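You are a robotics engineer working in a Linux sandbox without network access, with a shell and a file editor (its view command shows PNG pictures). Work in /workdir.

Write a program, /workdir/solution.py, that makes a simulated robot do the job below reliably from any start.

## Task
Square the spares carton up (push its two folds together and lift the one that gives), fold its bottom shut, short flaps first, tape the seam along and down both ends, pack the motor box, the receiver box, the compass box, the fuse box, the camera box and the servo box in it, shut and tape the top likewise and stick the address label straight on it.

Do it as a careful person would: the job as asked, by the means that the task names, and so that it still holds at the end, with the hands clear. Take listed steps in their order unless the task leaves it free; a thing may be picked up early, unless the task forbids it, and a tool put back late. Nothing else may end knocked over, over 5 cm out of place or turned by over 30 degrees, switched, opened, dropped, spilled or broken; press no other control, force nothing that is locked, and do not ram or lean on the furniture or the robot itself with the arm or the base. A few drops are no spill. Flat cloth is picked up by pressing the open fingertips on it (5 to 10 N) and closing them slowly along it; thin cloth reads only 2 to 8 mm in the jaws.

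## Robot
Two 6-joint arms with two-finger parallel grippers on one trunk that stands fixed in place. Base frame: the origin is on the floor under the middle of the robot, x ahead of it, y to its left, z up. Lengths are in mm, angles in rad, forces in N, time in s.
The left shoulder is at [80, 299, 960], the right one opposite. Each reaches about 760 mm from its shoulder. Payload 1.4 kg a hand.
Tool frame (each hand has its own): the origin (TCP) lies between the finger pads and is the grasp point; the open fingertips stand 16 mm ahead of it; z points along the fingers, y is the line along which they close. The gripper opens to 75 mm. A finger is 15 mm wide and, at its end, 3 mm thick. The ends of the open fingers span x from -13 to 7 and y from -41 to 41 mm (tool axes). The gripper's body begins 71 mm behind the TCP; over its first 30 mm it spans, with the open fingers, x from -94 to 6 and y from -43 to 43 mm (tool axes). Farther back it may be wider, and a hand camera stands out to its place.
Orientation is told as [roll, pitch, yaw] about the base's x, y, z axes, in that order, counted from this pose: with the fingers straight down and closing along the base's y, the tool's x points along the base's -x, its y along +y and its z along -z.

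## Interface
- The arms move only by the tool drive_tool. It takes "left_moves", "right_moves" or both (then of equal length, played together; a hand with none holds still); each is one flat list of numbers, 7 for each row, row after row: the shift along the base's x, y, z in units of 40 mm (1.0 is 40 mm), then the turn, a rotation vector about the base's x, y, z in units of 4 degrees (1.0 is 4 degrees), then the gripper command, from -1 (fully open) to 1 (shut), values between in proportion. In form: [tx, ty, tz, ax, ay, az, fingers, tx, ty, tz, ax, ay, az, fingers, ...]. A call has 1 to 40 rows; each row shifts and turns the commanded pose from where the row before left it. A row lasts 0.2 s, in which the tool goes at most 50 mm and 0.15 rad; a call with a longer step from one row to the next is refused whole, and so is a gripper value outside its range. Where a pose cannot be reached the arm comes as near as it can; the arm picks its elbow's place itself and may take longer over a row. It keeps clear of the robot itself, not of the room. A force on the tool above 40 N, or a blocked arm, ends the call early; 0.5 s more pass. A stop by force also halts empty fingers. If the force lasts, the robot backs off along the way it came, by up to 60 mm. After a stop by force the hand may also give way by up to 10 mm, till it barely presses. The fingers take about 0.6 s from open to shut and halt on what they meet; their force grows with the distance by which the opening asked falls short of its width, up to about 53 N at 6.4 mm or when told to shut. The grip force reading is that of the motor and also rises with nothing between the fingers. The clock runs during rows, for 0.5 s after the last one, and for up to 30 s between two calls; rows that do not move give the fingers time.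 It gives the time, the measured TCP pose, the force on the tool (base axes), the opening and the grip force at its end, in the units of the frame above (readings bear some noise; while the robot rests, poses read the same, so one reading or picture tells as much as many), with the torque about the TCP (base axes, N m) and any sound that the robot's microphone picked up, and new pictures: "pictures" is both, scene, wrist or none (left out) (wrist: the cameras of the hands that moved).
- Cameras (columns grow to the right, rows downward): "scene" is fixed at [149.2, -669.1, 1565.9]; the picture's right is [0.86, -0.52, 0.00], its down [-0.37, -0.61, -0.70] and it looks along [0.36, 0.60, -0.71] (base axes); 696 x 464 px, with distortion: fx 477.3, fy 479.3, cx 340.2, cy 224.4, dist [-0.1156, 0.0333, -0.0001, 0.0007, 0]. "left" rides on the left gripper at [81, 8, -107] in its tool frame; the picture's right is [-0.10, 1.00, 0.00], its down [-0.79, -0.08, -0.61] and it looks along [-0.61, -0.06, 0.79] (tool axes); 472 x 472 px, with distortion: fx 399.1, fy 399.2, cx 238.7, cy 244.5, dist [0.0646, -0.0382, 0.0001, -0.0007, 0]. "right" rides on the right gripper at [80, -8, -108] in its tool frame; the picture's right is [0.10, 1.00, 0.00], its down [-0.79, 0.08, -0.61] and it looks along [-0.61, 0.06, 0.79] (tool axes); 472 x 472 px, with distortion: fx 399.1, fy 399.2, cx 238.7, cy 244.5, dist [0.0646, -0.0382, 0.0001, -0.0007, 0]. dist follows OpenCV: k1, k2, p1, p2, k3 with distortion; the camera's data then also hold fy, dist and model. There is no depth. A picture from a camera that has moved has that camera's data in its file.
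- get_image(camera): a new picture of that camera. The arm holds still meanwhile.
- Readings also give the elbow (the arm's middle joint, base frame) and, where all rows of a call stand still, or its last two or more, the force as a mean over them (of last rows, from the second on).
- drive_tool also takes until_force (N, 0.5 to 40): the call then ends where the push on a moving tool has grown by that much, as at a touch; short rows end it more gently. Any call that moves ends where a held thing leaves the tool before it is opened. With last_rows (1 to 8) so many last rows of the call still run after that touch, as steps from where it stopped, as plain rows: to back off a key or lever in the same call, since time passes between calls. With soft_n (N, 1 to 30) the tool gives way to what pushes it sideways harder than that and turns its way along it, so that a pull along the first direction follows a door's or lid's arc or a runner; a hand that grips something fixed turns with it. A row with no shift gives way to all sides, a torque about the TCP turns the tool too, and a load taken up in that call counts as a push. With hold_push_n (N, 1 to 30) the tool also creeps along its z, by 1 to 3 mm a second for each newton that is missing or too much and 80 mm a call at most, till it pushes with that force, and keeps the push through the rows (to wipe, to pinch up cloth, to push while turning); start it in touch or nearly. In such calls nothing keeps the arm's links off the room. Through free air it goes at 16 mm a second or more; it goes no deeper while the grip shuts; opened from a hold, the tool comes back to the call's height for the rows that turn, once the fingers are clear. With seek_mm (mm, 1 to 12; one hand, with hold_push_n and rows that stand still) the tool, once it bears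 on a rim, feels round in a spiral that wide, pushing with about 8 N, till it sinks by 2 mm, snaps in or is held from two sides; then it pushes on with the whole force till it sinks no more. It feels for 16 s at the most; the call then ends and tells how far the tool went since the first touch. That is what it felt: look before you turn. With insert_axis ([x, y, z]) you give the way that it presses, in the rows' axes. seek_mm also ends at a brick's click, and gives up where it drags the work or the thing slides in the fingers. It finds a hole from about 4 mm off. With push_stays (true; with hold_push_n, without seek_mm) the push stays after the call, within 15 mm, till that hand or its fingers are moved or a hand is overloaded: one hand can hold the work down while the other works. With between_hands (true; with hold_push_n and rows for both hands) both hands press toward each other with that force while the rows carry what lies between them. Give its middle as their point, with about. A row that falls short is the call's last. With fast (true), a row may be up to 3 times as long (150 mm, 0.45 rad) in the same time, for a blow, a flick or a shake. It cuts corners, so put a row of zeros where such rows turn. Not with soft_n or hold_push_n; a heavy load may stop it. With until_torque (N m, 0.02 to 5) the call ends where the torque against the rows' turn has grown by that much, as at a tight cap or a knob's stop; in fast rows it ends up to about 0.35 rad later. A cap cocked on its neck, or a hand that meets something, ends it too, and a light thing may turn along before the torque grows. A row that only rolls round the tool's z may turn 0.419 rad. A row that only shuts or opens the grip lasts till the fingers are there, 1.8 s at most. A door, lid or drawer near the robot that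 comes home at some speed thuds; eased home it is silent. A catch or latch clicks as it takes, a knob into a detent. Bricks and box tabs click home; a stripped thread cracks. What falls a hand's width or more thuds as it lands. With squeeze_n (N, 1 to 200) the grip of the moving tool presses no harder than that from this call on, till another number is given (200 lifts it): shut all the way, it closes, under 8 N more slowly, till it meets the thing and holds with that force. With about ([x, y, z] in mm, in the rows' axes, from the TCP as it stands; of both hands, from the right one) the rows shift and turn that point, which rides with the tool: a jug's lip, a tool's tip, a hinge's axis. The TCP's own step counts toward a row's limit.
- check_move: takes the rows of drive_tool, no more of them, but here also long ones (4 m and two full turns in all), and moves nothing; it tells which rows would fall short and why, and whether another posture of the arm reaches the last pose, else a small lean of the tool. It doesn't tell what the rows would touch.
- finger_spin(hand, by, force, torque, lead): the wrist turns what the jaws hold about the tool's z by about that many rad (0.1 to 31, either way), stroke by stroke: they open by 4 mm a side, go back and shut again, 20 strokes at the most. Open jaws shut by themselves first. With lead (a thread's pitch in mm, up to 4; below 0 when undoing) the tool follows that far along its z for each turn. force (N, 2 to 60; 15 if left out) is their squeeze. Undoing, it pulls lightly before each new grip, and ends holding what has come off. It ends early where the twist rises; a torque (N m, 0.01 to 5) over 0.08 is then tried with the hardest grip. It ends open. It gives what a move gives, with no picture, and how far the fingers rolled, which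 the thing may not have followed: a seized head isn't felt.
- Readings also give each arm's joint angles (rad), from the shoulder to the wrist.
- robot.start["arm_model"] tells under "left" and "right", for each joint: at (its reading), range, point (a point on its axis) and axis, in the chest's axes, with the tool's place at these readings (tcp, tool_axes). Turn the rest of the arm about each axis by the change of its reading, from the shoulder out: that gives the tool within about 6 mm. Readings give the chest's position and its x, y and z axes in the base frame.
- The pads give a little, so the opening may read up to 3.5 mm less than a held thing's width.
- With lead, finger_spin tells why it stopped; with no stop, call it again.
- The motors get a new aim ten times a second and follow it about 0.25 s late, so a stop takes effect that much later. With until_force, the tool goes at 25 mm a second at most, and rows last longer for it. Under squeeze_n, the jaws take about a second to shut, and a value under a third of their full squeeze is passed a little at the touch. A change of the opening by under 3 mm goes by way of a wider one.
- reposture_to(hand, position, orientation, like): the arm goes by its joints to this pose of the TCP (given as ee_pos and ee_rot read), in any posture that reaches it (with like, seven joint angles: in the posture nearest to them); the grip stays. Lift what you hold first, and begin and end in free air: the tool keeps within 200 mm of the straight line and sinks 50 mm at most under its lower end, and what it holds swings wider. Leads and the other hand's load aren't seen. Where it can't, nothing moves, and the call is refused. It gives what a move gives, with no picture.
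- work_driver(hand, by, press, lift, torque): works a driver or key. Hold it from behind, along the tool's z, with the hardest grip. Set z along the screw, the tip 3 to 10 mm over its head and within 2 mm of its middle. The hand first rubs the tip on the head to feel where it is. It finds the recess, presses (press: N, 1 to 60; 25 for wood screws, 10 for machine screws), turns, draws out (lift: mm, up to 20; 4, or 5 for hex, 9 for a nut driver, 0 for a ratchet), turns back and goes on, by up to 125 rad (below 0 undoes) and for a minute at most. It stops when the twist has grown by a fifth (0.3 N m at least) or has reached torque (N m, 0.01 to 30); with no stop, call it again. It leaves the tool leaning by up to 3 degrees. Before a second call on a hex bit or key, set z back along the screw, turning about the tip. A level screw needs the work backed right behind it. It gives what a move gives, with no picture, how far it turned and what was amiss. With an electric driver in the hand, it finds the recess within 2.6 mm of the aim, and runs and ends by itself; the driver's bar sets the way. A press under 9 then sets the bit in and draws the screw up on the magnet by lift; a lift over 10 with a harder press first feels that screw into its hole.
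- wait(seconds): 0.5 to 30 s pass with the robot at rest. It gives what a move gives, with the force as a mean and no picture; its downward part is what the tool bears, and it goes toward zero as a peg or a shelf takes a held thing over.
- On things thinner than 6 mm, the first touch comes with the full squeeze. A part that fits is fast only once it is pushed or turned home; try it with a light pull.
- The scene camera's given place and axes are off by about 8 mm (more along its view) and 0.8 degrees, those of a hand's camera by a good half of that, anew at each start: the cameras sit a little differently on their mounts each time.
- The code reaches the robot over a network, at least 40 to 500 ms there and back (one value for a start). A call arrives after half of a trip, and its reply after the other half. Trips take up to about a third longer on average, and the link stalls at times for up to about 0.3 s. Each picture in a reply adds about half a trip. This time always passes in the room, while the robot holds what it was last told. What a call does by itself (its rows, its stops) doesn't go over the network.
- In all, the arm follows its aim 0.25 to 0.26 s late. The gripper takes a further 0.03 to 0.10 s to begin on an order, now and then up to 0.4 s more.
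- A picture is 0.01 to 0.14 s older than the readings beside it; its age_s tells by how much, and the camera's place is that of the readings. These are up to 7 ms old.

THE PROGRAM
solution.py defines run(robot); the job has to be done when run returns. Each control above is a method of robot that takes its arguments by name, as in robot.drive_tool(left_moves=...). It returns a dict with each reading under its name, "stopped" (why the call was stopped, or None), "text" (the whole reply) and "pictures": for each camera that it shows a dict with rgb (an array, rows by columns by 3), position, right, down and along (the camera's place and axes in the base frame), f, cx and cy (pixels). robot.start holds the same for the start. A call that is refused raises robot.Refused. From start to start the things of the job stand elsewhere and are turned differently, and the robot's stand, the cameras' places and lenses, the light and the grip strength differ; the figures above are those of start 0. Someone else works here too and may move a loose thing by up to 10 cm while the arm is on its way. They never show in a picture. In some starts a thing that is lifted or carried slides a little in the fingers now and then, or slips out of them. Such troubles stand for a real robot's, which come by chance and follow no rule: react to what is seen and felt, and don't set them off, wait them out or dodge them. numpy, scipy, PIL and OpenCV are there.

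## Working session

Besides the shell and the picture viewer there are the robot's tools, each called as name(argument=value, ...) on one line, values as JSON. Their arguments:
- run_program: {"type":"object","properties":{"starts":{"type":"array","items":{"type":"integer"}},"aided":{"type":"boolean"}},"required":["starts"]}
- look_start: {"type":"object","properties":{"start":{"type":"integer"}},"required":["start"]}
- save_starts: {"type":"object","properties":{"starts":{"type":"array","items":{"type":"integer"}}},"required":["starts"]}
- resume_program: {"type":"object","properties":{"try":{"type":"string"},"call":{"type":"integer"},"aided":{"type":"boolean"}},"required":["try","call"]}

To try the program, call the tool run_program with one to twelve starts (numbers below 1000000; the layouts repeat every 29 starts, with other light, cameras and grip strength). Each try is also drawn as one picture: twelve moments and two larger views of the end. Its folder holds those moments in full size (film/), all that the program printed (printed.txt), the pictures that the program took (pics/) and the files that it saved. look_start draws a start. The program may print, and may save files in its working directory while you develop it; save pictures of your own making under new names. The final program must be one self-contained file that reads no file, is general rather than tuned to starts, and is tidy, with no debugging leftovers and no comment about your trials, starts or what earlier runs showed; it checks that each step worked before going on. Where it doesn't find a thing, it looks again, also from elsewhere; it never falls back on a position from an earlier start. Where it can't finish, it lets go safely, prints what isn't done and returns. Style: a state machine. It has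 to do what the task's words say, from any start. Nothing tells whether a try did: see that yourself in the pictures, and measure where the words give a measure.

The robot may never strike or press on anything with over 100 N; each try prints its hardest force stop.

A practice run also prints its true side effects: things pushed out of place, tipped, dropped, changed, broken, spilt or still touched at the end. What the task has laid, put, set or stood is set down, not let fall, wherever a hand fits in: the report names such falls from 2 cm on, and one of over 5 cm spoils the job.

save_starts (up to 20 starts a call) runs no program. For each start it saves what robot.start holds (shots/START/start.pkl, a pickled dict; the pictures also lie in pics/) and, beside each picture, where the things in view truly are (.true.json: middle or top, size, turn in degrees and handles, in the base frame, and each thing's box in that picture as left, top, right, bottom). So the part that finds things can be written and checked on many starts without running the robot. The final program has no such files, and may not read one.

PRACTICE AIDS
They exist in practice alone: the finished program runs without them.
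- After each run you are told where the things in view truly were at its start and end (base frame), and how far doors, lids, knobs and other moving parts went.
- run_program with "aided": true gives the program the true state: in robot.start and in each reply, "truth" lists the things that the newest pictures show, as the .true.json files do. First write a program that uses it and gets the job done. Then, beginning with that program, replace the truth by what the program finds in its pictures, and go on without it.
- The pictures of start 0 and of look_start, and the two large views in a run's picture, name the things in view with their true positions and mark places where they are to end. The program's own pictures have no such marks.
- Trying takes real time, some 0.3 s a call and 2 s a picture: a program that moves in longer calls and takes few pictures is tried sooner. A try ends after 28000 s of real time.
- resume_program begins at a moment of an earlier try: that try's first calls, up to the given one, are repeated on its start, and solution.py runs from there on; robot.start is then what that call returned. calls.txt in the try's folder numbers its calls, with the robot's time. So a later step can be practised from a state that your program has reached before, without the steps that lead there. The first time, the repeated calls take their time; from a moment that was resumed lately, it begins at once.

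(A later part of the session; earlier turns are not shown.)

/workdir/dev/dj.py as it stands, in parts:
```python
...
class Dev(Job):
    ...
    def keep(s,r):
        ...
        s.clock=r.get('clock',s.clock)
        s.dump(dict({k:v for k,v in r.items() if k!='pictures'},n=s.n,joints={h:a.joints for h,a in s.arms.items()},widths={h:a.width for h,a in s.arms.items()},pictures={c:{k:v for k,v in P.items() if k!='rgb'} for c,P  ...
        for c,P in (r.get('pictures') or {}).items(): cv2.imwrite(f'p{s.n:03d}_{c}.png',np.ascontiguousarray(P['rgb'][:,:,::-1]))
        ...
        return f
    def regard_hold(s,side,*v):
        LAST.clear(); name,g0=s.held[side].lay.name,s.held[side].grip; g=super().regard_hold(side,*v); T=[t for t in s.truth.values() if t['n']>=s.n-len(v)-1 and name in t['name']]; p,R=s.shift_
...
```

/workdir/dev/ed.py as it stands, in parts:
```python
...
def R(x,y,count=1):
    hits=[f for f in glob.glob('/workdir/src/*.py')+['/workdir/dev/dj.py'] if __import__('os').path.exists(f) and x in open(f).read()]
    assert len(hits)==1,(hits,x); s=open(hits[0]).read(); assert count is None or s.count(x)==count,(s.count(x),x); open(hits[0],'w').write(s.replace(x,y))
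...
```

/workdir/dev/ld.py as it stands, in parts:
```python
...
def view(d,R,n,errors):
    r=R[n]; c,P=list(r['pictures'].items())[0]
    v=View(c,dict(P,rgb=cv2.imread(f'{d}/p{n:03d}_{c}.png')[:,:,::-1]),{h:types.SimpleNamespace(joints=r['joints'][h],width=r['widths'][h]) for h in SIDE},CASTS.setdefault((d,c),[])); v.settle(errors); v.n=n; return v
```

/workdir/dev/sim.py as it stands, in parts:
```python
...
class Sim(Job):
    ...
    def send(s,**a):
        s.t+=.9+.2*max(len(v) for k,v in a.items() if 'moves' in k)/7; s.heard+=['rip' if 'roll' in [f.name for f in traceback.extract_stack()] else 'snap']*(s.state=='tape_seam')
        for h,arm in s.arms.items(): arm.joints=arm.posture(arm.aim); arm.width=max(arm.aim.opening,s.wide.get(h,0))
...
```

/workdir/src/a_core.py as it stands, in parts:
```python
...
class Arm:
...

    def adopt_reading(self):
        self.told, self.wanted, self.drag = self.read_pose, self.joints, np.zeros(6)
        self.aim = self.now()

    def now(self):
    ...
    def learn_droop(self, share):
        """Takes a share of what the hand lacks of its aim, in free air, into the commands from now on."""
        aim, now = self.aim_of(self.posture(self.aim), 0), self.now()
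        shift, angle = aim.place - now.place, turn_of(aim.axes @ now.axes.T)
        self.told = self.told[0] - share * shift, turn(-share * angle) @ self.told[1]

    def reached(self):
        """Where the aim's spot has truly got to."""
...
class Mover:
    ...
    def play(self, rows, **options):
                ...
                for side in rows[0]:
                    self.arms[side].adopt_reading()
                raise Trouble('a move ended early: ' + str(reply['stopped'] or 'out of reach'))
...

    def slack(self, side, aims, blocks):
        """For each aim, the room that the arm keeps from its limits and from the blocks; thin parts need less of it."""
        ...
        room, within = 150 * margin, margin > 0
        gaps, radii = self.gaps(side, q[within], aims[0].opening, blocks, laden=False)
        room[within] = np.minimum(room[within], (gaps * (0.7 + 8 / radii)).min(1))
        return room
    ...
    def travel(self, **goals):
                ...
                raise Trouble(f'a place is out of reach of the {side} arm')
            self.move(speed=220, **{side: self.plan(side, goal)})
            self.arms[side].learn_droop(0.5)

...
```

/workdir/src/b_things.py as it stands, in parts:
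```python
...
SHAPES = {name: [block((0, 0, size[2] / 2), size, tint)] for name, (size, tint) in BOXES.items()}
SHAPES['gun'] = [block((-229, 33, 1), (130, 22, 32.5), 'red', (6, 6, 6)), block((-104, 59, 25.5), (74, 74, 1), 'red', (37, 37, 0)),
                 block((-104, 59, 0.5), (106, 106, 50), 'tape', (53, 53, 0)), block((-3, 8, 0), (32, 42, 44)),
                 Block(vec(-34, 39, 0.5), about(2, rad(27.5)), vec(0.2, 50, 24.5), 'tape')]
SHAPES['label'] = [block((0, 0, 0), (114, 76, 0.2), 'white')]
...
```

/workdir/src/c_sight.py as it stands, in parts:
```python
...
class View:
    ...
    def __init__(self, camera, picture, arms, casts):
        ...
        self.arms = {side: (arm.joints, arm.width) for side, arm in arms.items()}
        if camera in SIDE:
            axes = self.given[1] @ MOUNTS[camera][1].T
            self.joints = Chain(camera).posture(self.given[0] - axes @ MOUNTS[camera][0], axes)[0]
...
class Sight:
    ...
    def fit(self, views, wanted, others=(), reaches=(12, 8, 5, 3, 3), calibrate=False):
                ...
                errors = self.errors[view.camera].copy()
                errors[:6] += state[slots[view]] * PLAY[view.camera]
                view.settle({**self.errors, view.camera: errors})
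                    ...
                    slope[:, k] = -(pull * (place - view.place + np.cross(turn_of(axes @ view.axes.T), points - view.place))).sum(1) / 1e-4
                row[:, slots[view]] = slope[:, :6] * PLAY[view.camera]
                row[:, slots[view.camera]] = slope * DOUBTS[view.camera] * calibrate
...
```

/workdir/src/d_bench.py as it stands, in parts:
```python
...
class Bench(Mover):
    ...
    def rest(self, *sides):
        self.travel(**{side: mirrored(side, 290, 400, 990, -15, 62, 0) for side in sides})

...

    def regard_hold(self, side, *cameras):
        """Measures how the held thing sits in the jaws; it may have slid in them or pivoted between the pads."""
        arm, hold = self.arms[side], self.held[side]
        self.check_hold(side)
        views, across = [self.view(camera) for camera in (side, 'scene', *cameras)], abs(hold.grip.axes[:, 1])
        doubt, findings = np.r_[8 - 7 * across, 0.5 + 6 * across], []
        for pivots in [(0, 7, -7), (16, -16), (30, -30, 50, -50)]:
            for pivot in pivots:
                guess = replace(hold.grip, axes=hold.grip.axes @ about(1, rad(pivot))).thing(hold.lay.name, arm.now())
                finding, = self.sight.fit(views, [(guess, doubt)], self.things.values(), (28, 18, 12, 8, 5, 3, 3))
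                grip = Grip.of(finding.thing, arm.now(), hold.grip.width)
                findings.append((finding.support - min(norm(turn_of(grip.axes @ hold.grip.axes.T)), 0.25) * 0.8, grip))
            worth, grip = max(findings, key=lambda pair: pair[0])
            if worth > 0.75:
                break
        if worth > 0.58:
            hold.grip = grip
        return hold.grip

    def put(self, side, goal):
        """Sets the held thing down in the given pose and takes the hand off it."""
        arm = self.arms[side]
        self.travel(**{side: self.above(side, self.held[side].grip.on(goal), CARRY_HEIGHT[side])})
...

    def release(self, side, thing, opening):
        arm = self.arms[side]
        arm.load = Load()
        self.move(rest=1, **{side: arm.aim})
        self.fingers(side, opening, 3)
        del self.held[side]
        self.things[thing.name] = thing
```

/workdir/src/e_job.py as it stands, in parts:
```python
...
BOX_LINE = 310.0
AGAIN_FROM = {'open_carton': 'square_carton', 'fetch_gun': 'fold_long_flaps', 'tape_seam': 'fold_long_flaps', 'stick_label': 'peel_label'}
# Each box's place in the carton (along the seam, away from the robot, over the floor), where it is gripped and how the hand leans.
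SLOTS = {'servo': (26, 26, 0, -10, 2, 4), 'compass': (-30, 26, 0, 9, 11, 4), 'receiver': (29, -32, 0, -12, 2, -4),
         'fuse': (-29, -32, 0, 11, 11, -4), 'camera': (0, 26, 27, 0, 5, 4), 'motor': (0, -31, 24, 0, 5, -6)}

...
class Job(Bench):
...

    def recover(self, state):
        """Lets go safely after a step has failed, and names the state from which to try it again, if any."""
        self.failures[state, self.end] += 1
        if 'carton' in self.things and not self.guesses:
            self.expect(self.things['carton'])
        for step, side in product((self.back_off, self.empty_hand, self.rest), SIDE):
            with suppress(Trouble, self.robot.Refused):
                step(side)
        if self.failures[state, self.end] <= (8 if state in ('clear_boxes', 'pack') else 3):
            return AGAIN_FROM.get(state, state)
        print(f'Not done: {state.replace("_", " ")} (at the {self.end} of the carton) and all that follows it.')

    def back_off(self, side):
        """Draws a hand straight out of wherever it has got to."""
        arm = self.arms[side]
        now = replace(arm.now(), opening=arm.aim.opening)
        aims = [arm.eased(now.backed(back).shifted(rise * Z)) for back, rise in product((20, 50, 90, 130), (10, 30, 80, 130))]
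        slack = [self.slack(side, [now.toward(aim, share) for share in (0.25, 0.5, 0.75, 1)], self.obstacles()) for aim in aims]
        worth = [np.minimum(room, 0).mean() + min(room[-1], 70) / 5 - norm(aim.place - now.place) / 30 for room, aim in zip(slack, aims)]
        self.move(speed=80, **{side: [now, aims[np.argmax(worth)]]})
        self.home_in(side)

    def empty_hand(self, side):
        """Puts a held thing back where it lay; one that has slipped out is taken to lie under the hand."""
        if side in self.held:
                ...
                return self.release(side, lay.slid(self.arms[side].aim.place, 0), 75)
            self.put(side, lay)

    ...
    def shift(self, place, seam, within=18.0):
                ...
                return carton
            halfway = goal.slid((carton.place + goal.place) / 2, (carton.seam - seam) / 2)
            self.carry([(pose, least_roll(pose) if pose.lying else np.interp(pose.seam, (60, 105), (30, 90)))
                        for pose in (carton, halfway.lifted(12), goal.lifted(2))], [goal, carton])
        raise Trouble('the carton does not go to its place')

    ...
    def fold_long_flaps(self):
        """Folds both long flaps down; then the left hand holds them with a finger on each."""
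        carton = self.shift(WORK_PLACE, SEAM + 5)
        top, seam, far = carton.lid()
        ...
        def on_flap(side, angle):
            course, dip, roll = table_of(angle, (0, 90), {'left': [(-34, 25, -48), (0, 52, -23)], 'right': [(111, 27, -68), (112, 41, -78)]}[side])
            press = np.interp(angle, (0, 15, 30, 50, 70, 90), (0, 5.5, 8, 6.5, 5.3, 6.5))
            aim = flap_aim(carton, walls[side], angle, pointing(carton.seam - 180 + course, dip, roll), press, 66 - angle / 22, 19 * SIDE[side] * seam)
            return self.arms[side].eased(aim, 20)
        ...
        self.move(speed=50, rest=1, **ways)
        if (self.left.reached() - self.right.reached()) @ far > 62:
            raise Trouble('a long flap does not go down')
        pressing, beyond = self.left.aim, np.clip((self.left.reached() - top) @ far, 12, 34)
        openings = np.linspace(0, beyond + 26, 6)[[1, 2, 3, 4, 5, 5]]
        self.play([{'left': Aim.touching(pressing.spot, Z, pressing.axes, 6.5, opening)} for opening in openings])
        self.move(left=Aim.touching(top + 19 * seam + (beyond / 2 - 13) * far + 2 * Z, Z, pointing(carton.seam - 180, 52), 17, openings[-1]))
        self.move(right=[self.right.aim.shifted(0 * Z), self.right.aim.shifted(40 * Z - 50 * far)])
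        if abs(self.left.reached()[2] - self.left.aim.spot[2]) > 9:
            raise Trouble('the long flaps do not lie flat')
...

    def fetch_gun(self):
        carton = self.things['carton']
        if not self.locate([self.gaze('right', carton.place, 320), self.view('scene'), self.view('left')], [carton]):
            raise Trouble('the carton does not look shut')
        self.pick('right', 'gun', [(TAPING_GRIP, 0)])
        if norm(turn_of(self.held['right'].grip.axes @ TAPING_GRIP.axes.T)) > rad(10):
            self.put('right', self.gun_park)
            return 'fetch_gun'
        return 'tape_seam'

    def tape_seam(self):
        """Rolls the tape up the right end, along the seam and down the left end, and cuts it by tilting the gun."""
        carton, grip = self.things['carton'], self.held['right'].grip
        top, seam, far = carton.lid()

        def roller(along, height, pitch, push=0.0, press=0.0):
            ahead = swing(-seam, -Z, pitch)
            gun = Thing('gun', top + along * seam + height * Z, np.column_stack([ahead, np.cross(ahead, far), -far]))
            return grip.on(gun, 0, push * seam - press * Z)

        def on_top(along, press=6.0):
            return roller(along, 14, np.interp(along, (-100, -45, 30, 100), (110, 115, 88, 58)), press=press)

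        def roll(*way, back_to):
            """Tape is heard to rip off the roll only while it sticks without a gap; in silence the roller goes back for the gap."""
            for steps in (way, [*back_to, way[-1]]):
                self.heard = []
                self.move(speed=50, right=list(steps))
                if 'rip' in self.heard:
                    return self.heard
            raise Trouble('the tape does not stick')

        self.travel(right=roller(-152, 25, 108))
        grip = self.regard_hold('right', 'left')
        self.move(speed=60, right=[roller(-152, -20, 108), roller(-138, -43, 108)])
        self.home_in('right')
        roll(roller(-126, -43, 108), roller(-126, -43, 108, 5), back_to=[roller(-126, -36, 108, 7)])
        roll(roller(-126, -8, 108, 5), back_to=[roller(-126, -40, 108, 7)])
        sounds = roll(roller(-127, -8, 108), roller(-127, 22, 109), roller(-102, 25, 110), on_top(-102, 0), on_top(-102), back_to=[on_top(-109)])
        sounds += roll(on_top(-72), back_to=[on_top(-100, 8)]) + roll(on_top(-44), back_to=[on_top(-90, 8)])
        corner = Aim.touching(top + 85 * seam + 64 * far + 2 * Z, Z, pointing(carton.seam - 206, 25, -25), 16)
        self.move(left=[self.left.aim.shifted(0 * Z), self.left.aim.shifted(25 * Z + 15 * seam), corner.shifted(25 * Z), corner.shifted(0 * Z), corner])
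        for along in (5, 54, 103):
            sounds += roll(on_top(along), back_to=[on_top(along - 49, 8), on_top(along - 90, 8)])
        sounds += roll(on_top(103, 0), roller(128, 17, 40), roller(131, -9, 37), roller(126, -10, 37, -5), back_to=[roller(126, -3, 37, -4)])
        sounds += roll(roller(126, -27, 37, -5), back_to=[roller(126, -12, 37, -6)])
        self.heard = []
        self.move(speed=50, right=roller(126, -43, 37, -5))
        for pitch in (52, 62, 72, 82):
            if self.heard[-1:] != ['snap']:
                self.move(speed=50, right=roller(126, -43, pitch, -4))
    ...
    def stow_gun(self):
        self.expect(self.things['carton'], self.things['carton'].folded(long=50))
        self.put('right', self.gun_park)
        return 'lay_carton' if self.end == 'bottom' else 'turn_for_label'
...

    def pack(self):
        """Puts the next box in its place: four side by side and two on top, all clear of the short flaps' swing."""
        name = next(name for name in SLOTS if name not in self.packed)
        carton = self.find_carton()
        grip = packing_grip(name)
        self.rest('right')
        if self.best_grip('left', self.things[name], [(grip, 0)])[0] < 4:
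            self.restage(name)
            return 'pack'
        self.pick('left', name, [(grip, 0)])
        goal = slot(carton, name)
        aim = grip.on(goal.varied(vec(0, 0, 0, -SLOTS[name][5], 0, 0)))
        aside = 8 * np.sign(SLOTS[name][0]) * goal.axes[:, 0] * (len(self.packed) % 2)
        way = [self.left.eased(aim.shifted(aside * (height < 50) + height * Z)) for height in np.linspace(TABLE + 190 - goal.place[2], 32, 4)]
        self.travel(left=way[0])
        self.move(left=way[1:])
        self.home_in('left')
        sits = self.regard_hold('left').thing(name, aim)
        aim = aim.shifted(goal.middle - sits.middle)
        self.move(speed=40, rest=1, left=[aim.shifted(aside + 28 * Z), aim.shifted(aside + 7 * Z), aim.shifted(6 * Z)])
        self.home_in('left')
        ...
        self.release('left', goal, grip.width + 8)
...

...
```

```bash
cd /workdir && ls runs/051_start22 | grep -v "^p[0-9]\|^state" | head; ls runs/051_start22/film; python3 - <<'E'
import sys; sys.path.insert(0,'dev')
from sim import *
from ld import *
d,R,L=load('051_start22'); print(R[634]['text'][:1500]); print(R[633]['right_joint angles'],R[633]['right_torque'])
j=Sim(0); vars(j).update(state('051_start22',626)); a=j.right
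for n in (634,635):
    q=R[n]['joints']['right']; print(I(np.degrees(q)))
    for nm,B in [('trunk',TRUNK),*[(k,t.blocks[:1] if k=='feeder' else t.blocks) for k,t in j.things.items()]]:
        M,r=a.chain.balls(q,14); g=np.min([b.distance(M)-r for b in B],0)[0][3:]; print('  ',nm,g.min().round(),[n for n,k in PARTS if g.argmin()+2<k][0],end='')
    print()
print(j.label_skew,j.label_pinch(j.label_skew)[1])
E
python3 dev/sh.py 051_start22 460 3 635S 637r
```

```text
calls.txt
film
film.png
log.pkl
log.txt
pics
printed.txt
solution.py
00_0s.png
01_86s.png
02_218s.png
03_420s.png
04_556s.png
05_699s.png
06_825s.png
07_876s.png
08_981s.png
09_1079s.png
10_1144s.png
11_1169s.png
clock: 1167.9
left_ee_pos: [406.5, 194.7, 936.3]
left_ee_rot: [0.672, -0.285, -2.253]
left_ft_force: [-0.1, 0.4, -0.1]
left_mean force: [-0.03, 0.21, 0.15]
left_torque: [0.02, -0.01, -0.03]
left_width: 74.6
left_grip_force: 0.0
left_joint angles: [0.168, -0.108, 0.0, 2.262, 0.464, 1.049, -1.845]
left_elbow: [52.0, 301.0, 1221.9]
right_ee_pos: [304.5, -427.1, 840.0]
right_ee_rot: [0.943, -0.07, -1.522]
right_ft_force: [-0.5, -0.7, 0.3]
right_mean force: [-7.67, 0.53, 7.96]
right_torque: [0.0, 0.0, 0.03]
right_width: 0.0
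right_grip_force: 60.2
right_joint angles: [-0.991, 0.086, 0.0, 2.815, -0.408, 0.827, 0.757]
right_elbow: [83.1, -335.9, 1222.9]
right joints allow a turn about the tool's z of: [1.222, -0.349]
chest position: [0.2, 0.1, 959.9]
chest axes: [[1.0, 0.0, 0.0], [0.0, 1.0, 0.0], [0.0, 0.0, 1.0]]
stops so far: 2, the hardest at 40 N
stopped in row 2 (right hand): the force on the tool passed its limit at 40 N (the readings are from after the stop); the commanded pose is now the measured one
[-0.981, 0.115, 0.0, 2.808, -0.356, 0.925, 0.75] [0.03, 0.02, 0.06]
[-56 7 161 -20 37 43]
   trunk 6.0 motor   sheet 374.0 tip   carton 285.0 cam   feeder 8.0 tip   gun 109.0 cam
[-57 5 161 -23 43 43]
   trunk 14.0 motor   sheet 371.0 tip   carton 289.0 cam   feeder 12.0 tip   gun 118.0 cam
-10 42
```

View /workdir/v/a.png

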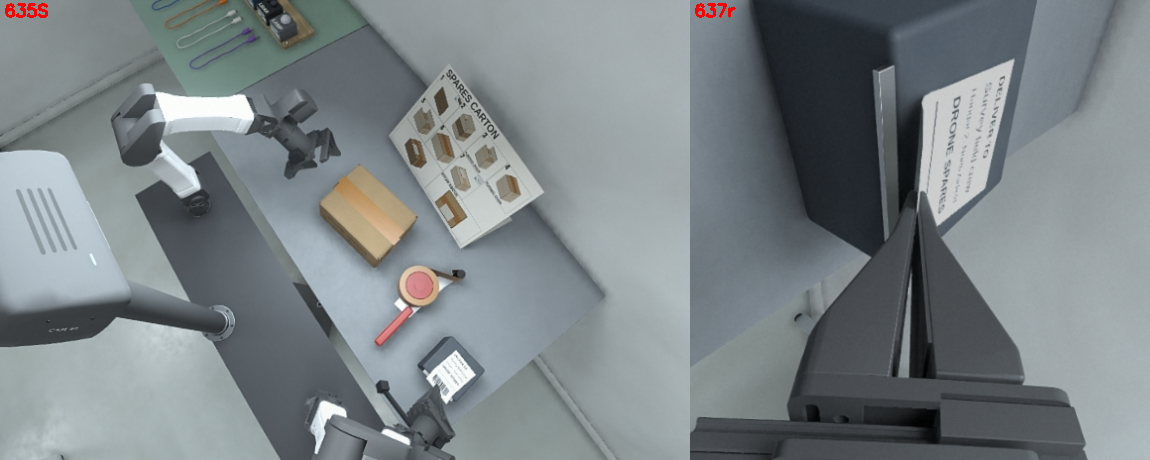

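```bash
cd /workdir && cp -r src src_051 && python3 - <<'E'
import sys; sys.path.insert(0,'dev')
from ed import *
# gun shape
R("""block((-104, 59, 25.5), (74, 74, 1), 'red', (37, 37, 0)),
                 block((-104, 59, 0.5), (106, 106, 50), 'tape', (53, 53, 0)), block((-3, 8, 0), (32, 42, 44)),
                 Block(vec(-34, 39, 0.5), about(2, rad(27.5)), vec(0.2, 50, 24.5), 'tape')]""",
"""block((-104, 59, 25.5), (71, 71, 1), 'red', (35.5, 35.5, 0)),
                 block((-104, 59, 0), (106, 106, 50), 'tape', (53, 53, 0)), block((0, 0, 0), (24.6, 24.6, 48), 'tape', (12.3, 12.3, 0)),
                 Block(vec(-34, 39, 0), about(2, rad(27.5)), vec(0.2, 50, 24), 'tape'), block((2, 20, 0), (16, 18, 44)), block((0, 0, 26), (24, 24, 2))]""")
# play by strain
R("""        if camera in SIDE:
            axes = self.given[1] @ MOUNTS[camera][1].T""","""        self.play = PLAY[camera]
        if camera in SIDE:
            self.play = self.play * (1 + norm(arms[camera].aim.force) / 4 + arms[camera].load.weight / 2)
            axes = self.given[1] @ MOUNTS[camera][1].T""")
R("state[slots[view]] * PLAY[view.camera]","state[slots[view]] * view.play")
R("slope[:, :6] * PLAY[view.camera]","slope[:, :6] * view.play")
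D('regard_hold','''
    def regard_hold(self, side, *cameras):
        """Measures how the held thing sits in the jaws; it may have slid or pivoted. Further cameras take their bearings from the carton."""
        arm, hold = self.arms[side], self.held[side]
        self.check_hold(side)
        views, across = [self.view(camera) for camera in (side, 'scene', *cameras)], abs(hold.grip.axes[:, 1])
        doubt, findings = np.r_[8 - (7 - arm.load.weight) * across, 0.7 + 4 * across], []
        marks = {'carton': (self.things['carton'], np.zeros(15))} if cameras else {}
        others = [thing for name, thing in self.things.items() if name not in marks]
        for pivots in [(0, 6, -6), (16, -16), (30, -30, 50, -50)]:
            for pivot in pivots:
                guess = replace(hold.grip, axes=hold.grip.axes @ about(1, rad(pivot))).thing(hold.lay.name, arm.now())
                finding = self.sight.fit(views, [(guess, doubt), *marks.values()], others, (28, 18, 12, 8, 5, 3, 3))[0]
                grip = Grip.of(finding.thing, arm.now(), hold.grip.width)
                findings.append((finding.support - min(norm(turn_of(grip.axes @ hold.grip.axes.T)), 0.2) * 0.8, grip))
            worth, grip = max(findings, key=lambda pair: pair[0])
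            if worth > 0.75:
                break
        if worth > 0.62:
            hold.grip, arm.load = grip, grip.load(hold.lay.name)
        return hold.grip
''')
D('release','''
    def release(self, side, thing, opening):
        arm = self.arms[side]
        arm.load, self.things[thing.name] = Load(), thing
        del self.held[side]
        with suppress(Trouble):
            self.move(rest=1, **{side: arm.aim})
        self.fingers(side, opening, 3)
''')
R("""            self.move(speed=220, **{side: self.plan(side, goal)})
            self.arms[side].learn_droop(0.5)""","""            self.move(speed=220, rest=2, **{side: self.plan(side, goal)})
            self.arms[side].learn_droop(0.6)""")
R("""        aim, now = self.aim_of(self.posture(self.aim), 0), self.now()
        shift, angle = aim.place - now.place, turn_of(aim.axes @ now.axes.T)
""","""        aim, now = self.aim_of(self.posture(self.aim), 0), self.now()
        shift, angle = aim.place - now.place, turn_of(aim.axes @ now.axes.T)
        if norm(shift) > 10 and (self.force + self.load.weight * Z) @ unit(shift) < -6:
            raise Trouble(f'the {self.side} hand has met something')
""")
R("""    def adopt_reading(self):
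        self.told, self.wanted, self.drag = self.read_pose, self.joints, np.zeros(6)
        self.aim = self.now()
""","""    def adopt_reading(self, stopped=True):
        \"\"\"Goes on from where the arm is. After a stop the robot takes the measured pose as its command.\"\"\"
        self.aim, self.wanted, self.drag = self.now(), self.joints, np.zeros(6)
        self.told = self.read_pose if stopped else self.nominal.tool(self.motors(self.aim)[0])
""")
R("self.arms[side].adopt_reading()","self.arms[side].adopt_reading(reply['stopped'])")
R("""    def slack(self, side, aims, blocks):""","""    def slack(self, side, aims, blocks, laden=False):""")
R("aims[0].opening, blocks, laden=False)\n        room[within]","aims[0].opening, blocks, laden)\n        room[within]")
D('recover','''
    def recover(self, state):
        """Lets go safely after a step has failed, and names the state from which to try it again, if any."""
        self.failures[state, self.end] += 1
        carton = self.things.get('carton')
        if carton:
            self.guesses = self.guesses or [carton]
            self.things['carton'] = carton if carton.lying else carton.folded(long=0)
        for _ in range(3):
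            for step, side in product((self.back_off, self.empty_hand, self.rest), reversed(SIDE)):
                with suppress(Trouble, self.robot.Refused):
                    step(side)
            if not self.held:
                break
        if not self.held and self.failures[state, self.end] <= (8 if state in ('clear_boxes', 'pack') else 3):
            return AGAIN_FROM.get(state, state)
        print(f'Not done: {state.replace("_", " ")} (at the {self.end} of the carton) and all that follows it.')
''')
D('back_off','''
    def back_off(self, side):
        """Draws a hand straight out of wherever it has got to; the tape gun goes far enough to tear its tape."""
        arm = self.arms[side]
        now = replace(arm.now(), opening=arm.aim.opening if side in self.held else max(arm.aim.opening, min(arm.width + 8, 75)))
        rises = (130, 170) if arm.load.weight > 2 else (10, 30, 80, 130, 170)
        aims = [arm.eased(now.backed(back).shifted(rise * Z)) for back, rise in product((0, 20, 50, 90, 130), rises)]
        slack = [self.slack(side, [now.toward(aim, share) for share in np.arange(1, 7) / 6], self.obstacles(), True) for aim in aims]
        worth = [np.minimum(room, 0).mean() + min(room[-1], 70) / 4 - norm(aim.place - now.place) / 30 for room, aim in zip(slack, aims)]
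        self.move(speed=80, rest=1, **{side: [now, aims[np.argmax(worth)]]})
        self.home_in(side)
''')
R("""mirrored(side, 290, 400, 990, -15, 62, 0) for side in sides})""","""mirrored(side, 290, 400, 990, -15, 62, 0) for side in sides if side not in self.held})""")
R("""            halfway = goal.slid((carton.place + goal.place) / 2, (carton.seam - seam) / 2)
            self.carry([(pose, least_roll(pose) if pose.lying else np.interp(pose.seam, (60, 105), (30, 90)))
                        for pose in (carton, halfway.lifted(12), goal.lifted(2))], [goal, carton])
""","""            poses = carton, goal.slid((carton.place + goal.place) / 2, (carton.seam - seam) / 2).lifted(12), goal.lifted(2)
            room = {roll: min(self.left.room(self.clamp('left', pose, roll, press, gap), pose.blocks).item()
                              for pose in poses[::2] for press, gap in [(7.5, 0), (0, 22)]) for roll in range(15, 136, 15)}
            roll = max(room, key=lambda roll: min(room[roll], 8) - abs(roll - 90) / 15)
            self.carry([(pose, roll) for pose in poses], [goal, carton])
""")
# long flaps
R("self.shift(WORK_PLACE, SEAM + 5)","self.shift(WORK_PLACE, SEAM + 9, 15)")
R("(0, 5.5, 8, 6.5, 5.3, 6.5))","(0, 6, 8.5, 7.2, 6.8, 9))")
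R("press, 66 - angle / 22, 19","press, 58, 19")
R("""        if (self.left.reached() - self.right.reached()) @ far > 62:
            raise Trouble('a long flap does not go down')
""","""        for press in (11, 13, None):
            if max(arm.reached()[2] for arm in self.arms.values()) < top[2] + 5:
                break
            if press is None:
                raise Trouble('a long flap does not go down')
            self.move(speed=50, rest=1, **{side: way[-1].pushing(-press * Z) for side, way in ways.items()})
""")
R("@ far, 12, 34)","@ far, 12, 40)")
R("Z, pressing.axes, 6.5, opening)","Z, pressing.axes, 7.5, opening)")
R("""        if abs(self.left.reached()[2] - self.left.aim.spot[2]) > 9:""","""        if (abs((self.left.reached() - self.left.aim.spot) @ np.c_[far, Z]) > (16, 11)).any():""")
D('fetch_gun','''
    def fetch_gun(self):
        carton = self.things['carton']
        carton = self.locate([self.gaze('right', carton.place, 320), self.view('scene'), self.view('left')], [carton])
        if not carton:
            raise Trouble('the carton does not look shut')
        self.expect(carton, carton.folded(long=50))
        self.pick('right', 'gun', [(TAPING_GRIP, 0)])
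        if norm(turn_of(self.held['right'].grip.axes @ TAPING_GRIP.axes.T)) > rad(10):
            self.put('right', self.gun_park)
            return 'fetch_gun'
        return 'tape_seam'
''')
D('tape_seam','''
    def tape_seam(self):
        """Rolls the tape up the right end, along the seam and down the left end, and cuts it by tilting the gun."""
        top, seam, far = self.things['carton'].lid()
        hold = self.held['right']

        def roller(along, height, pitch=108, push=0.0, press=0.0):
            ahead = swing(-seam, -Z, pitch)
            gun = Thing('gun', top + along * seam + height * Z, np.column_stack([ahead, np.cross(ahead, far), -far]))
            return hold.grip.on(gun, 0, push * seam - press * Z)

        def on_top(along, press=6.0):
            return roller(along, 14, np.interp(along, (-100, -45, 30, 100), (110, 115, 88, 60)), press=press)

        def over_edge(along):
            return [roller(-129, 30), roller(along + 7, 32), roller(along, 22), on_top(along, 0), on_top(along)]

        def sticks(way):
            """Tape is heard to rip off the roll only while it sticks without a gap."""
            self.heard = []
            self.move(speed=50, right=way)
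            if 'snap' in self.heard:
                raise Trouble('the tape has torn')
            return 'rip' in self.heard

        def roll(*way, back_to):
            if not sticks(list(way)) and not sticks([*back_to, way[-1]]):
                raise Trouble('the tape does not stick')
            if norm(self.right.reached() - way[-1].spot) > 25:
                raise Trouble('the roller is off its way')

        self.travel(right=roller(-152, 25))
        for height in (-41, -37, -44):
            self.regard_hold('right', 'left')
            self.move(speed=60, rest=1, right=[roller(-152, -20), roller(-138, height)])
            self.home_in('right')
            if sticks([roller(-126, height), roller(-126, height, push=5)]):
                break
            self.move(speed=80, rest=2, right=[roller(-145, height), roller(-152, 25)])
        else:
            raise Trouble('the tape does not stick')
        roll(roller(-126, -7, push=5), back_to=[roller(-126, -38, push=7)])
        roll(roller(-128, -7), *over_edge(-101), back_to=over_edge(-105))
        roll(on_top(-72), back_to=[on_top(-100, 8)])
        roll(on_top(-44), back_to=[on_top(-90, 8)])
        corner = Aim.touching(top + 85 * seam + 64 * far + 2 * Z, Z, pointing(-80, 25, -25), 16)
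        self.move(left=[self.left.aim.shifted(0 * Z), self.left.aim.shifted(25 * Z + 15 * seam), corner.shifted(25 * Z), corner.shifted(0 * Z), corner])
        for along in (5, 54, 103):
            roll(on_top(along), back_to=[on_top(along - 49, 8), on_top(along - 90, 8)])
        roll(on_top(103, 0), roller(129, 17, 52), roller(131, -9, 38), roller(126, -10, 37, -5), back_to=[roller(126, -3, 37, -4)])
        roll(roller(126, -27, 37, -5), back_to=[roller(126, -12, 37, -6)])
        self.move(speed=50, right=roller(126, -43, 37, -5))
        for pitch in (52, 62, 72, 82):
            if 'snap' not in self.heard:
                self.move(speed=50, right=roller(126, -43, pitch, -4))
        self.move(right=[self.right.aim.shifted(0 * Z), self.right.aim.shifted(14 * seam), roller(138, 45, 70)])
        if self.heard[-1] != 'snap':
            raise Trouble('the tape is not cut')
        self.move(left=[corner.shifted(0 * Z), corner.shifted(35 * Z + 40 * far)])
        return 'stow_gun'
''')
R("""        self.expect(self.things['carton'], self.things['carton'].folded(long=50))
        self.put""","""        self.put""")
# packing
R("""SLOTS = {'servo': (26, 26, 0, -10, 2, 4), 'compass': (-30, 26, 0, 9, 11, 4), 'receiver': (29, -32, 0, -12, 2, -4),
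         'fuse': (-29, -32, 0, 11, 11, -4), 'camera'""","""SLOTS = {'compass': (-32, 26, 0, 9, 11, 4), 'servo': (25, 26, 0, -10, 2, 4), 'fuse': (-30, -32, 0, 11, 11, -4),
         'receiver': (28, -32, 0, -12, 2, -4), 'camera'""")
D('pack','''
    def pack(self):
        """Puts the next box in its place: four side by side and two on top, all clear of the short flaps' swing."""
        name = next(name for name in SLOTS if name not in self.packed)
        carton, arm, grip = self.shift(PACK_PLACE, SEAM, 33), self.left, packing_grip(name)
        self.rest('right')
        if self.best_grip('left', self.things[name], [(grip, 0)])[0] < 4:
            self.restage(name)
            return 'pack'
        self.pick('left', name, [(grip, 0)])
        goal = slot(carton, name)
        aim = grip.on(goal.varied(vec(0, 0, 0, -SLOTS[name][5], 0, 0)))
        aside = 14 * goal.axes[:, 0] * (SLOTS[name][0] > 0)
        way = [arm.eased(aim.shifted(aside + height * Z)) for height in np.linspace(TABLE + 190 - goal.place[2], 42, 4)]
        self.travel(left=way[0])
        aim = aim.shifted(goal.middle - self.regard_hold('left').thing(name, aim).middle)
        if norm(aim.spot - goal.place) > 13:
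            raise Trouble(f'the {name} box sits badly in the jaws')
        self.move(rest=1, left=way[1:])
        self.home_in('left')
        self.move(speed=40, left=[aim.shifted(aside + 33 * Z), aim.shifted(aside + 10 * Z), aim.shifted(8 * Z)])
        if arm.reached()[2] > aim.spot[2] + 20:
            raise Trouble(f'the {name} box does not go down')
        self.move(speed=40, left=aim.shifted(-2 * Z))
        self.packed.append(name)
        self.release('left', goal, grip.width + 8)
        del self.things[name]
        self.move(left=[step.opened(grip.width + 8) for step in (aim.shifted(26 * Z), *way[-2::-1])])
        if len(self.packed) < len(SLOTS):
            return 'pack'
        self.expect(carton)
        return 'fold_short_flaps'
''')
R("""        self.fingers('right', 0, 3)
        self.move(speed=40, right=[arm.eased(arm.aim.shifted(rise""","""        with suppress(Trouble):
            self.play([{'right': pinch.opened(opening)} for opening in (20, 12, 8, 4, 0)])
        self.fingers('right', 0)
        self.move(speed=40, right=[arm.eased(arm.aim.shifted(rise""")
E
sed -i "s/types.SimpleNamespace(joints=r\['joints'\]\[h\],width=r\['widths'\]\[h\])/types.SimpleNamespace(joints=r['joints'][h],width=r['widths'][h],aim=Aim(X,np.eye(3),0,r.get('forces',{}).get(h,0*X)),load=Load(r.get('weights',{}).get(h,0)))/" dev/ld.py
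python3 - <<'E'
import re
s=open('/workdir/dev/dj.py').read()
s=s.replace("widths={h:a.width for h,a in s.arms.items()},","widths={h:a.width for h,a in s.arms.items()},forces={h:a.aim.force for h,a in s.arms.items()},weights={h:a.load.weight for h,a in s.arms.items()},")
open('/workdir/dev/dj.py','w').write(s)
s=open('/workdir/dev/sim.py').read()
s=s.replace("s.heard+=['rip' if 'roll' in [f.name for f in traceback.extract_stack()] else 'snap']","s.heard+=['rip' if 'sticks' in [f.name for f in traceback.extract_stack()] else 'snap']")
open('/workdir/dev/sim.py','w').write(s)
E
python3 dev/sim.py 0 2 3 22
```

```text
0: t=916 cpu=39 pics=149 clear=3 pack=7 skew=-15
  park_gun:156 right gap (-5, 'finger', 0)/2
  clear_boxes:181 left gap (-6, 'tip', 0)/2
  clear_boxes:181 left gap (-3, 'tip', 0)/2
  stow_gun:510 right gap (-7, 'finger', 0)/2
  pack:539 left gap (-4, 'tip', 0)/2
  pack:539 left gap (-6, 'tip', 0)/2
  pack:539 left gap (-4, 'tip', 0)/2
  pack:539 left gap (-2, 'tip', 0)/2
  pack:181 left gap (-2, 'tip', 0)/2
  pack:539 left gap (-6, 'tip', 0)/2
  pack:539 left gap (-6, 'tip', 0)/2
  stow_gun:510 right gap (-7, 'finger', 0)/2
  return_gun:566 right gap (-5, 'finger', 0)/2
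2: t=958 cpu=37 pics=159 clear=4 pack=8 skew=0
  park_gun:156 right gap (-5, 'finger', 0)/2
  clear_boxes:181 left gap (-10, 'tip', 0)/2
  clear_boxes:181 left gap (-2, 'tip', 0)/2
  clear_boxes:181 left gap (-7, 'tip', 0)/2
  stow_gun:510 right gap (-7, 'finger', 0)/2
  pack:539 left gap (-4, 'tip', 0)/2
  pack:181 left gap (-2, 'tip', 0)/2
  pack:539 left gap (-6, 'tip', 0)/2
  pack:539 left gap (-4, 'tip', 0)/2
  pack:181 left gap (-3, 'tip', 0)/2
  pack:539 left gap (-2, 'tip', 0)/2
  pack:539 left gap (-6, 'tip', 0)/2
  pack:539 left gap (-6, 'tip', 0)/2
  stow_gun:510 right gap (-7, 'finger', 0)/2
  return_gun:566 right gap (-5, 'finger', 0)/2
3: t=875 cpu=36 pics=139 clear=2 pack=6 skew=-10
  park_gun:156 right gap (-5, 'finger', 0)/2
  clear_boxes:181 left gap (-10, 'tip', 0)/2
  clear_boxes:181 left gap (-2, 'tip', 0)/2
  stow_gun:510 right gap (-7, 'finger', 0)/2
  pack:539 left gap (-4, 'tip', 0)/2
  pack:539 left gap (-6, 'tip', 0)/2
  pack:539 left gap (-4, 'tip', 0)/2
  pack:539 left gap (-2, 'tip', 0)/2
  pack:539 left gap (-6, 'tip', 0)/2
  pack:539 left gap (-6, 'tip', 0)/2
  stow_gun:510 right gap (-7, 'finger', 0)/2
  return_gun:566 right gap (-5, 'finger', 0)/2
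22: t=902 cpu=35 pics=144 clear=1 pack=8 skew=-5
  park_gun:156 right gap (-5, 'finger', 0)/2
  clear_boxes:181 left gap (-2, 'tip', 0)/2
  stow_gun:510 right gap (-7, 'finger', 0)/2
  pack:181 left gap (-6, 'tip', 0)/2
  pack:539 left gap (-4, 'tip', 0)/2
  pack:539 left gap (-6, 'tip', 0)/2
  pack:539 left gap (-4, 'tip', 0)/2
  pack:539 left gap (-2, 'tip', 0)/2
  pack:181 left gap (-9, 'tip', 0)/2
  pack:539 left gap (-6, 'tip', 0)/2
  pack:539 left gap (-6, 'tip', 0)/2
  stow_gun:510 right gap (-7, 'finger', 0)/2
  return_gun:566 right gap (-5, 'finger', 0)/2
```

```bash
cd /workdir && wc -l src/*.py && cat dev/sim.py
```

```text
   487 src/a_core.py
   159 src/b_things.py
   313 src/c_sight.py
   256 src/d_bench.py
   623 src/e_job.py
  1838 total
"""kinematic dry run over layouts: python3 dev/sim.py 0 1 2 | all"""
import sys; sys.path.insert(0,'/workdir/dev')
from dj import *
from multiprocessing import Pool
LAY=pickle.load(open('/workdir/dev/layouts.pkl','rb'))
for s_,p in {6:(402,-271),16:(452,-371)}.items(): g=LAY[1]['gun']; LAY[s_]['gun']=g.slid(p,0)
LAY[24]["feeder"]=LAY[24]["feeder"].slid((590,-420),0)
import e_job; e_job.print=lambda *a:0
class Fake:
    class Refused(Exception): pass
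    def __init__(s,n): s.start=dict(pickle.load(open(f'/workdir/shots/{n}/start.pkl','rb')),pictures={})
class Sim(Job):
    def __init__(s,n): super().__init__(Fake(n)); s.lay=LAY[n]; s.t=0; s.out=[]; s.state=''; s.pics=0; s.trav=False
    def view(s,c): s.pics+=1
    def take_stock(s):
        s.things=dict(s.lay)
        for h,a in s.arms.items(): a.chain=true_chain(h,s.random.normal(size=17)*DOUBTS[h]); a.aim=a.aim_of(a.wanted,75)
        s.sight.fit=lambda v,w,*a,**k:[Finding(w[0][0],99,1,np.zeros(6))]
    def locate(s,v,g,*a): s.things[g[0].name]=g[0]; return g[0]
    def send(s,**a):
        s.t+=.9+.2*max(len(v) for k,v in a.items() if 'moves' in k)/7; s.heard+=['rip' if 'sticks' in [f.name for f in traceback.extract_stack()] else 'snap']*(s.state=='tape_seam')
        for h,arm in s.arms.items(): arm.joints=arm.posture(arm.aim); arm.width=max(arm.aim.opening,s.wide.get(h,0))
        return dict(stopped=None,text='')
    wide={}
    def best_grip(s,side,*a): r=super().best_grip(side,*a); s.wide={**s.wide,side:r[2].width}; return r
    def travel(s,**g):
        s.trav=True; t=time.time()
        try: super().travel(**g)
        except Trouble as e: s.out+=[f'    goal {h} {I(a.spot)} q{I(np.degrees(s.arms[h].posture(a)))} m{s.arms[h].margin(a):.2f} {s.worst(h,[a])} {s.worst(h,[s.arms[h].aim])}' for h,a in g.items() if a is not s.arms[h].aim][:1]; raise
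        finally: s.trav=False
        if time.time()-t>5: s.out.append(f'  slow plan {s.state} {time.time()-t:.0f}s')
    def worst(s,h,A,*but):
        g=s.gaps(h,np.array([s.arms[h].posture(a) for a in A]),A[0].opening,s.obstacles(*but),False)[0]; g[:,11:21]+=12; g[:,21:33]+=6; i,j=np.unravel_index(g.argmin(),g.shape); return round(g[i,j]),[n for n,k in PARTS if j<k][0],int(i)
    def play(s,rows,**o):
        for h in rows[0]:
            m=[s.arms[h].margin(r[h]) for r in rows]; i=int(np.argmin(m)); ln=[f.lineno for f in traceback.extract_stack() if 'e_job' in f.filename][-1]
            if m[i]<0: s.out.append(f'  {s.state}:{ln} {h} limit {m[i]:.2f} row {i}/{len(rows)} {I(rows[i][h].spot)} q{I(np.degrees(s.arms[h].motors(rows[i][h])[0]))}')
            if not s.trav and len(rows[0])==1:
                w=s.worst(h,[r[h] for r in rows],*([] if s.state in('pack','tape_seam','stick_label','peel_label') else ['carton']),*(['gun',*BOXES] if rows[0][h].opening==0 and len(rows)==4 else []))
                if w[0]<-14*(s.state=='fold_short_flaps'): s.out.append(f'  {s.state}:{ln} {h} gap {w}/{len(rows)}')
        if not s.trav:
            g=s.between(rows)
            if g[0]<10: s.out.append(f'  {s.state}:{ln} arms {g}/{len(rows)}')
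        super().play(rows,**o)
    def between(s,rows):
        (A,ra),(B,rb)=[a.nominal.balls(np.array([a.motors(r.get(h,a.aim))[0] for r in rows]),rows[0].get(h,a.aim).opening) for h,a in s.arms.items()]
        g=norm(A[:,:,None]-B[:,None],axis=-1)-ra[:,None]-rb; k,i,j=np.unravel_index(g.argmin(),g.shape); nm=lambda j:[n for n,k in PARTS if j-1<k][0]
        return round(g.min()),nm(i),nm(j),int(k)
    def enter(s,state):
        s.state=state; s.visits[state,s.end]+=1
        if s.visits[state,s.end]>25: raise Trouble('loop')
        return getattr(s,state)()
    def recover(s,state): s.out.append(f'  !! {state}: {sys.exc_info()[1]}')
def one(n):
    j=Sim(n%29); j.random=np.random.default_rng(n); t=time.time()
    try: j.run()
    except Trouble as e: j.out.append(f'  !! {j.state}: {e}')
    return '\n'.join([f"{n}: t={j.t:.0f} cpu={time.time()-t:.0f} pics={j.pics} clear={j.visits['clear_boxes','bottom']-1} pack={j.visits['pack','top']} skew={j.label_skew}",*j.out])
if __name__=='__main__':
    with Pool(2) as p:
        for r in p.imap(one,range(29) if sys.argv[1]=='all' else map(int,sys.argv[1:])): builtins.print(r,flush=True)
```

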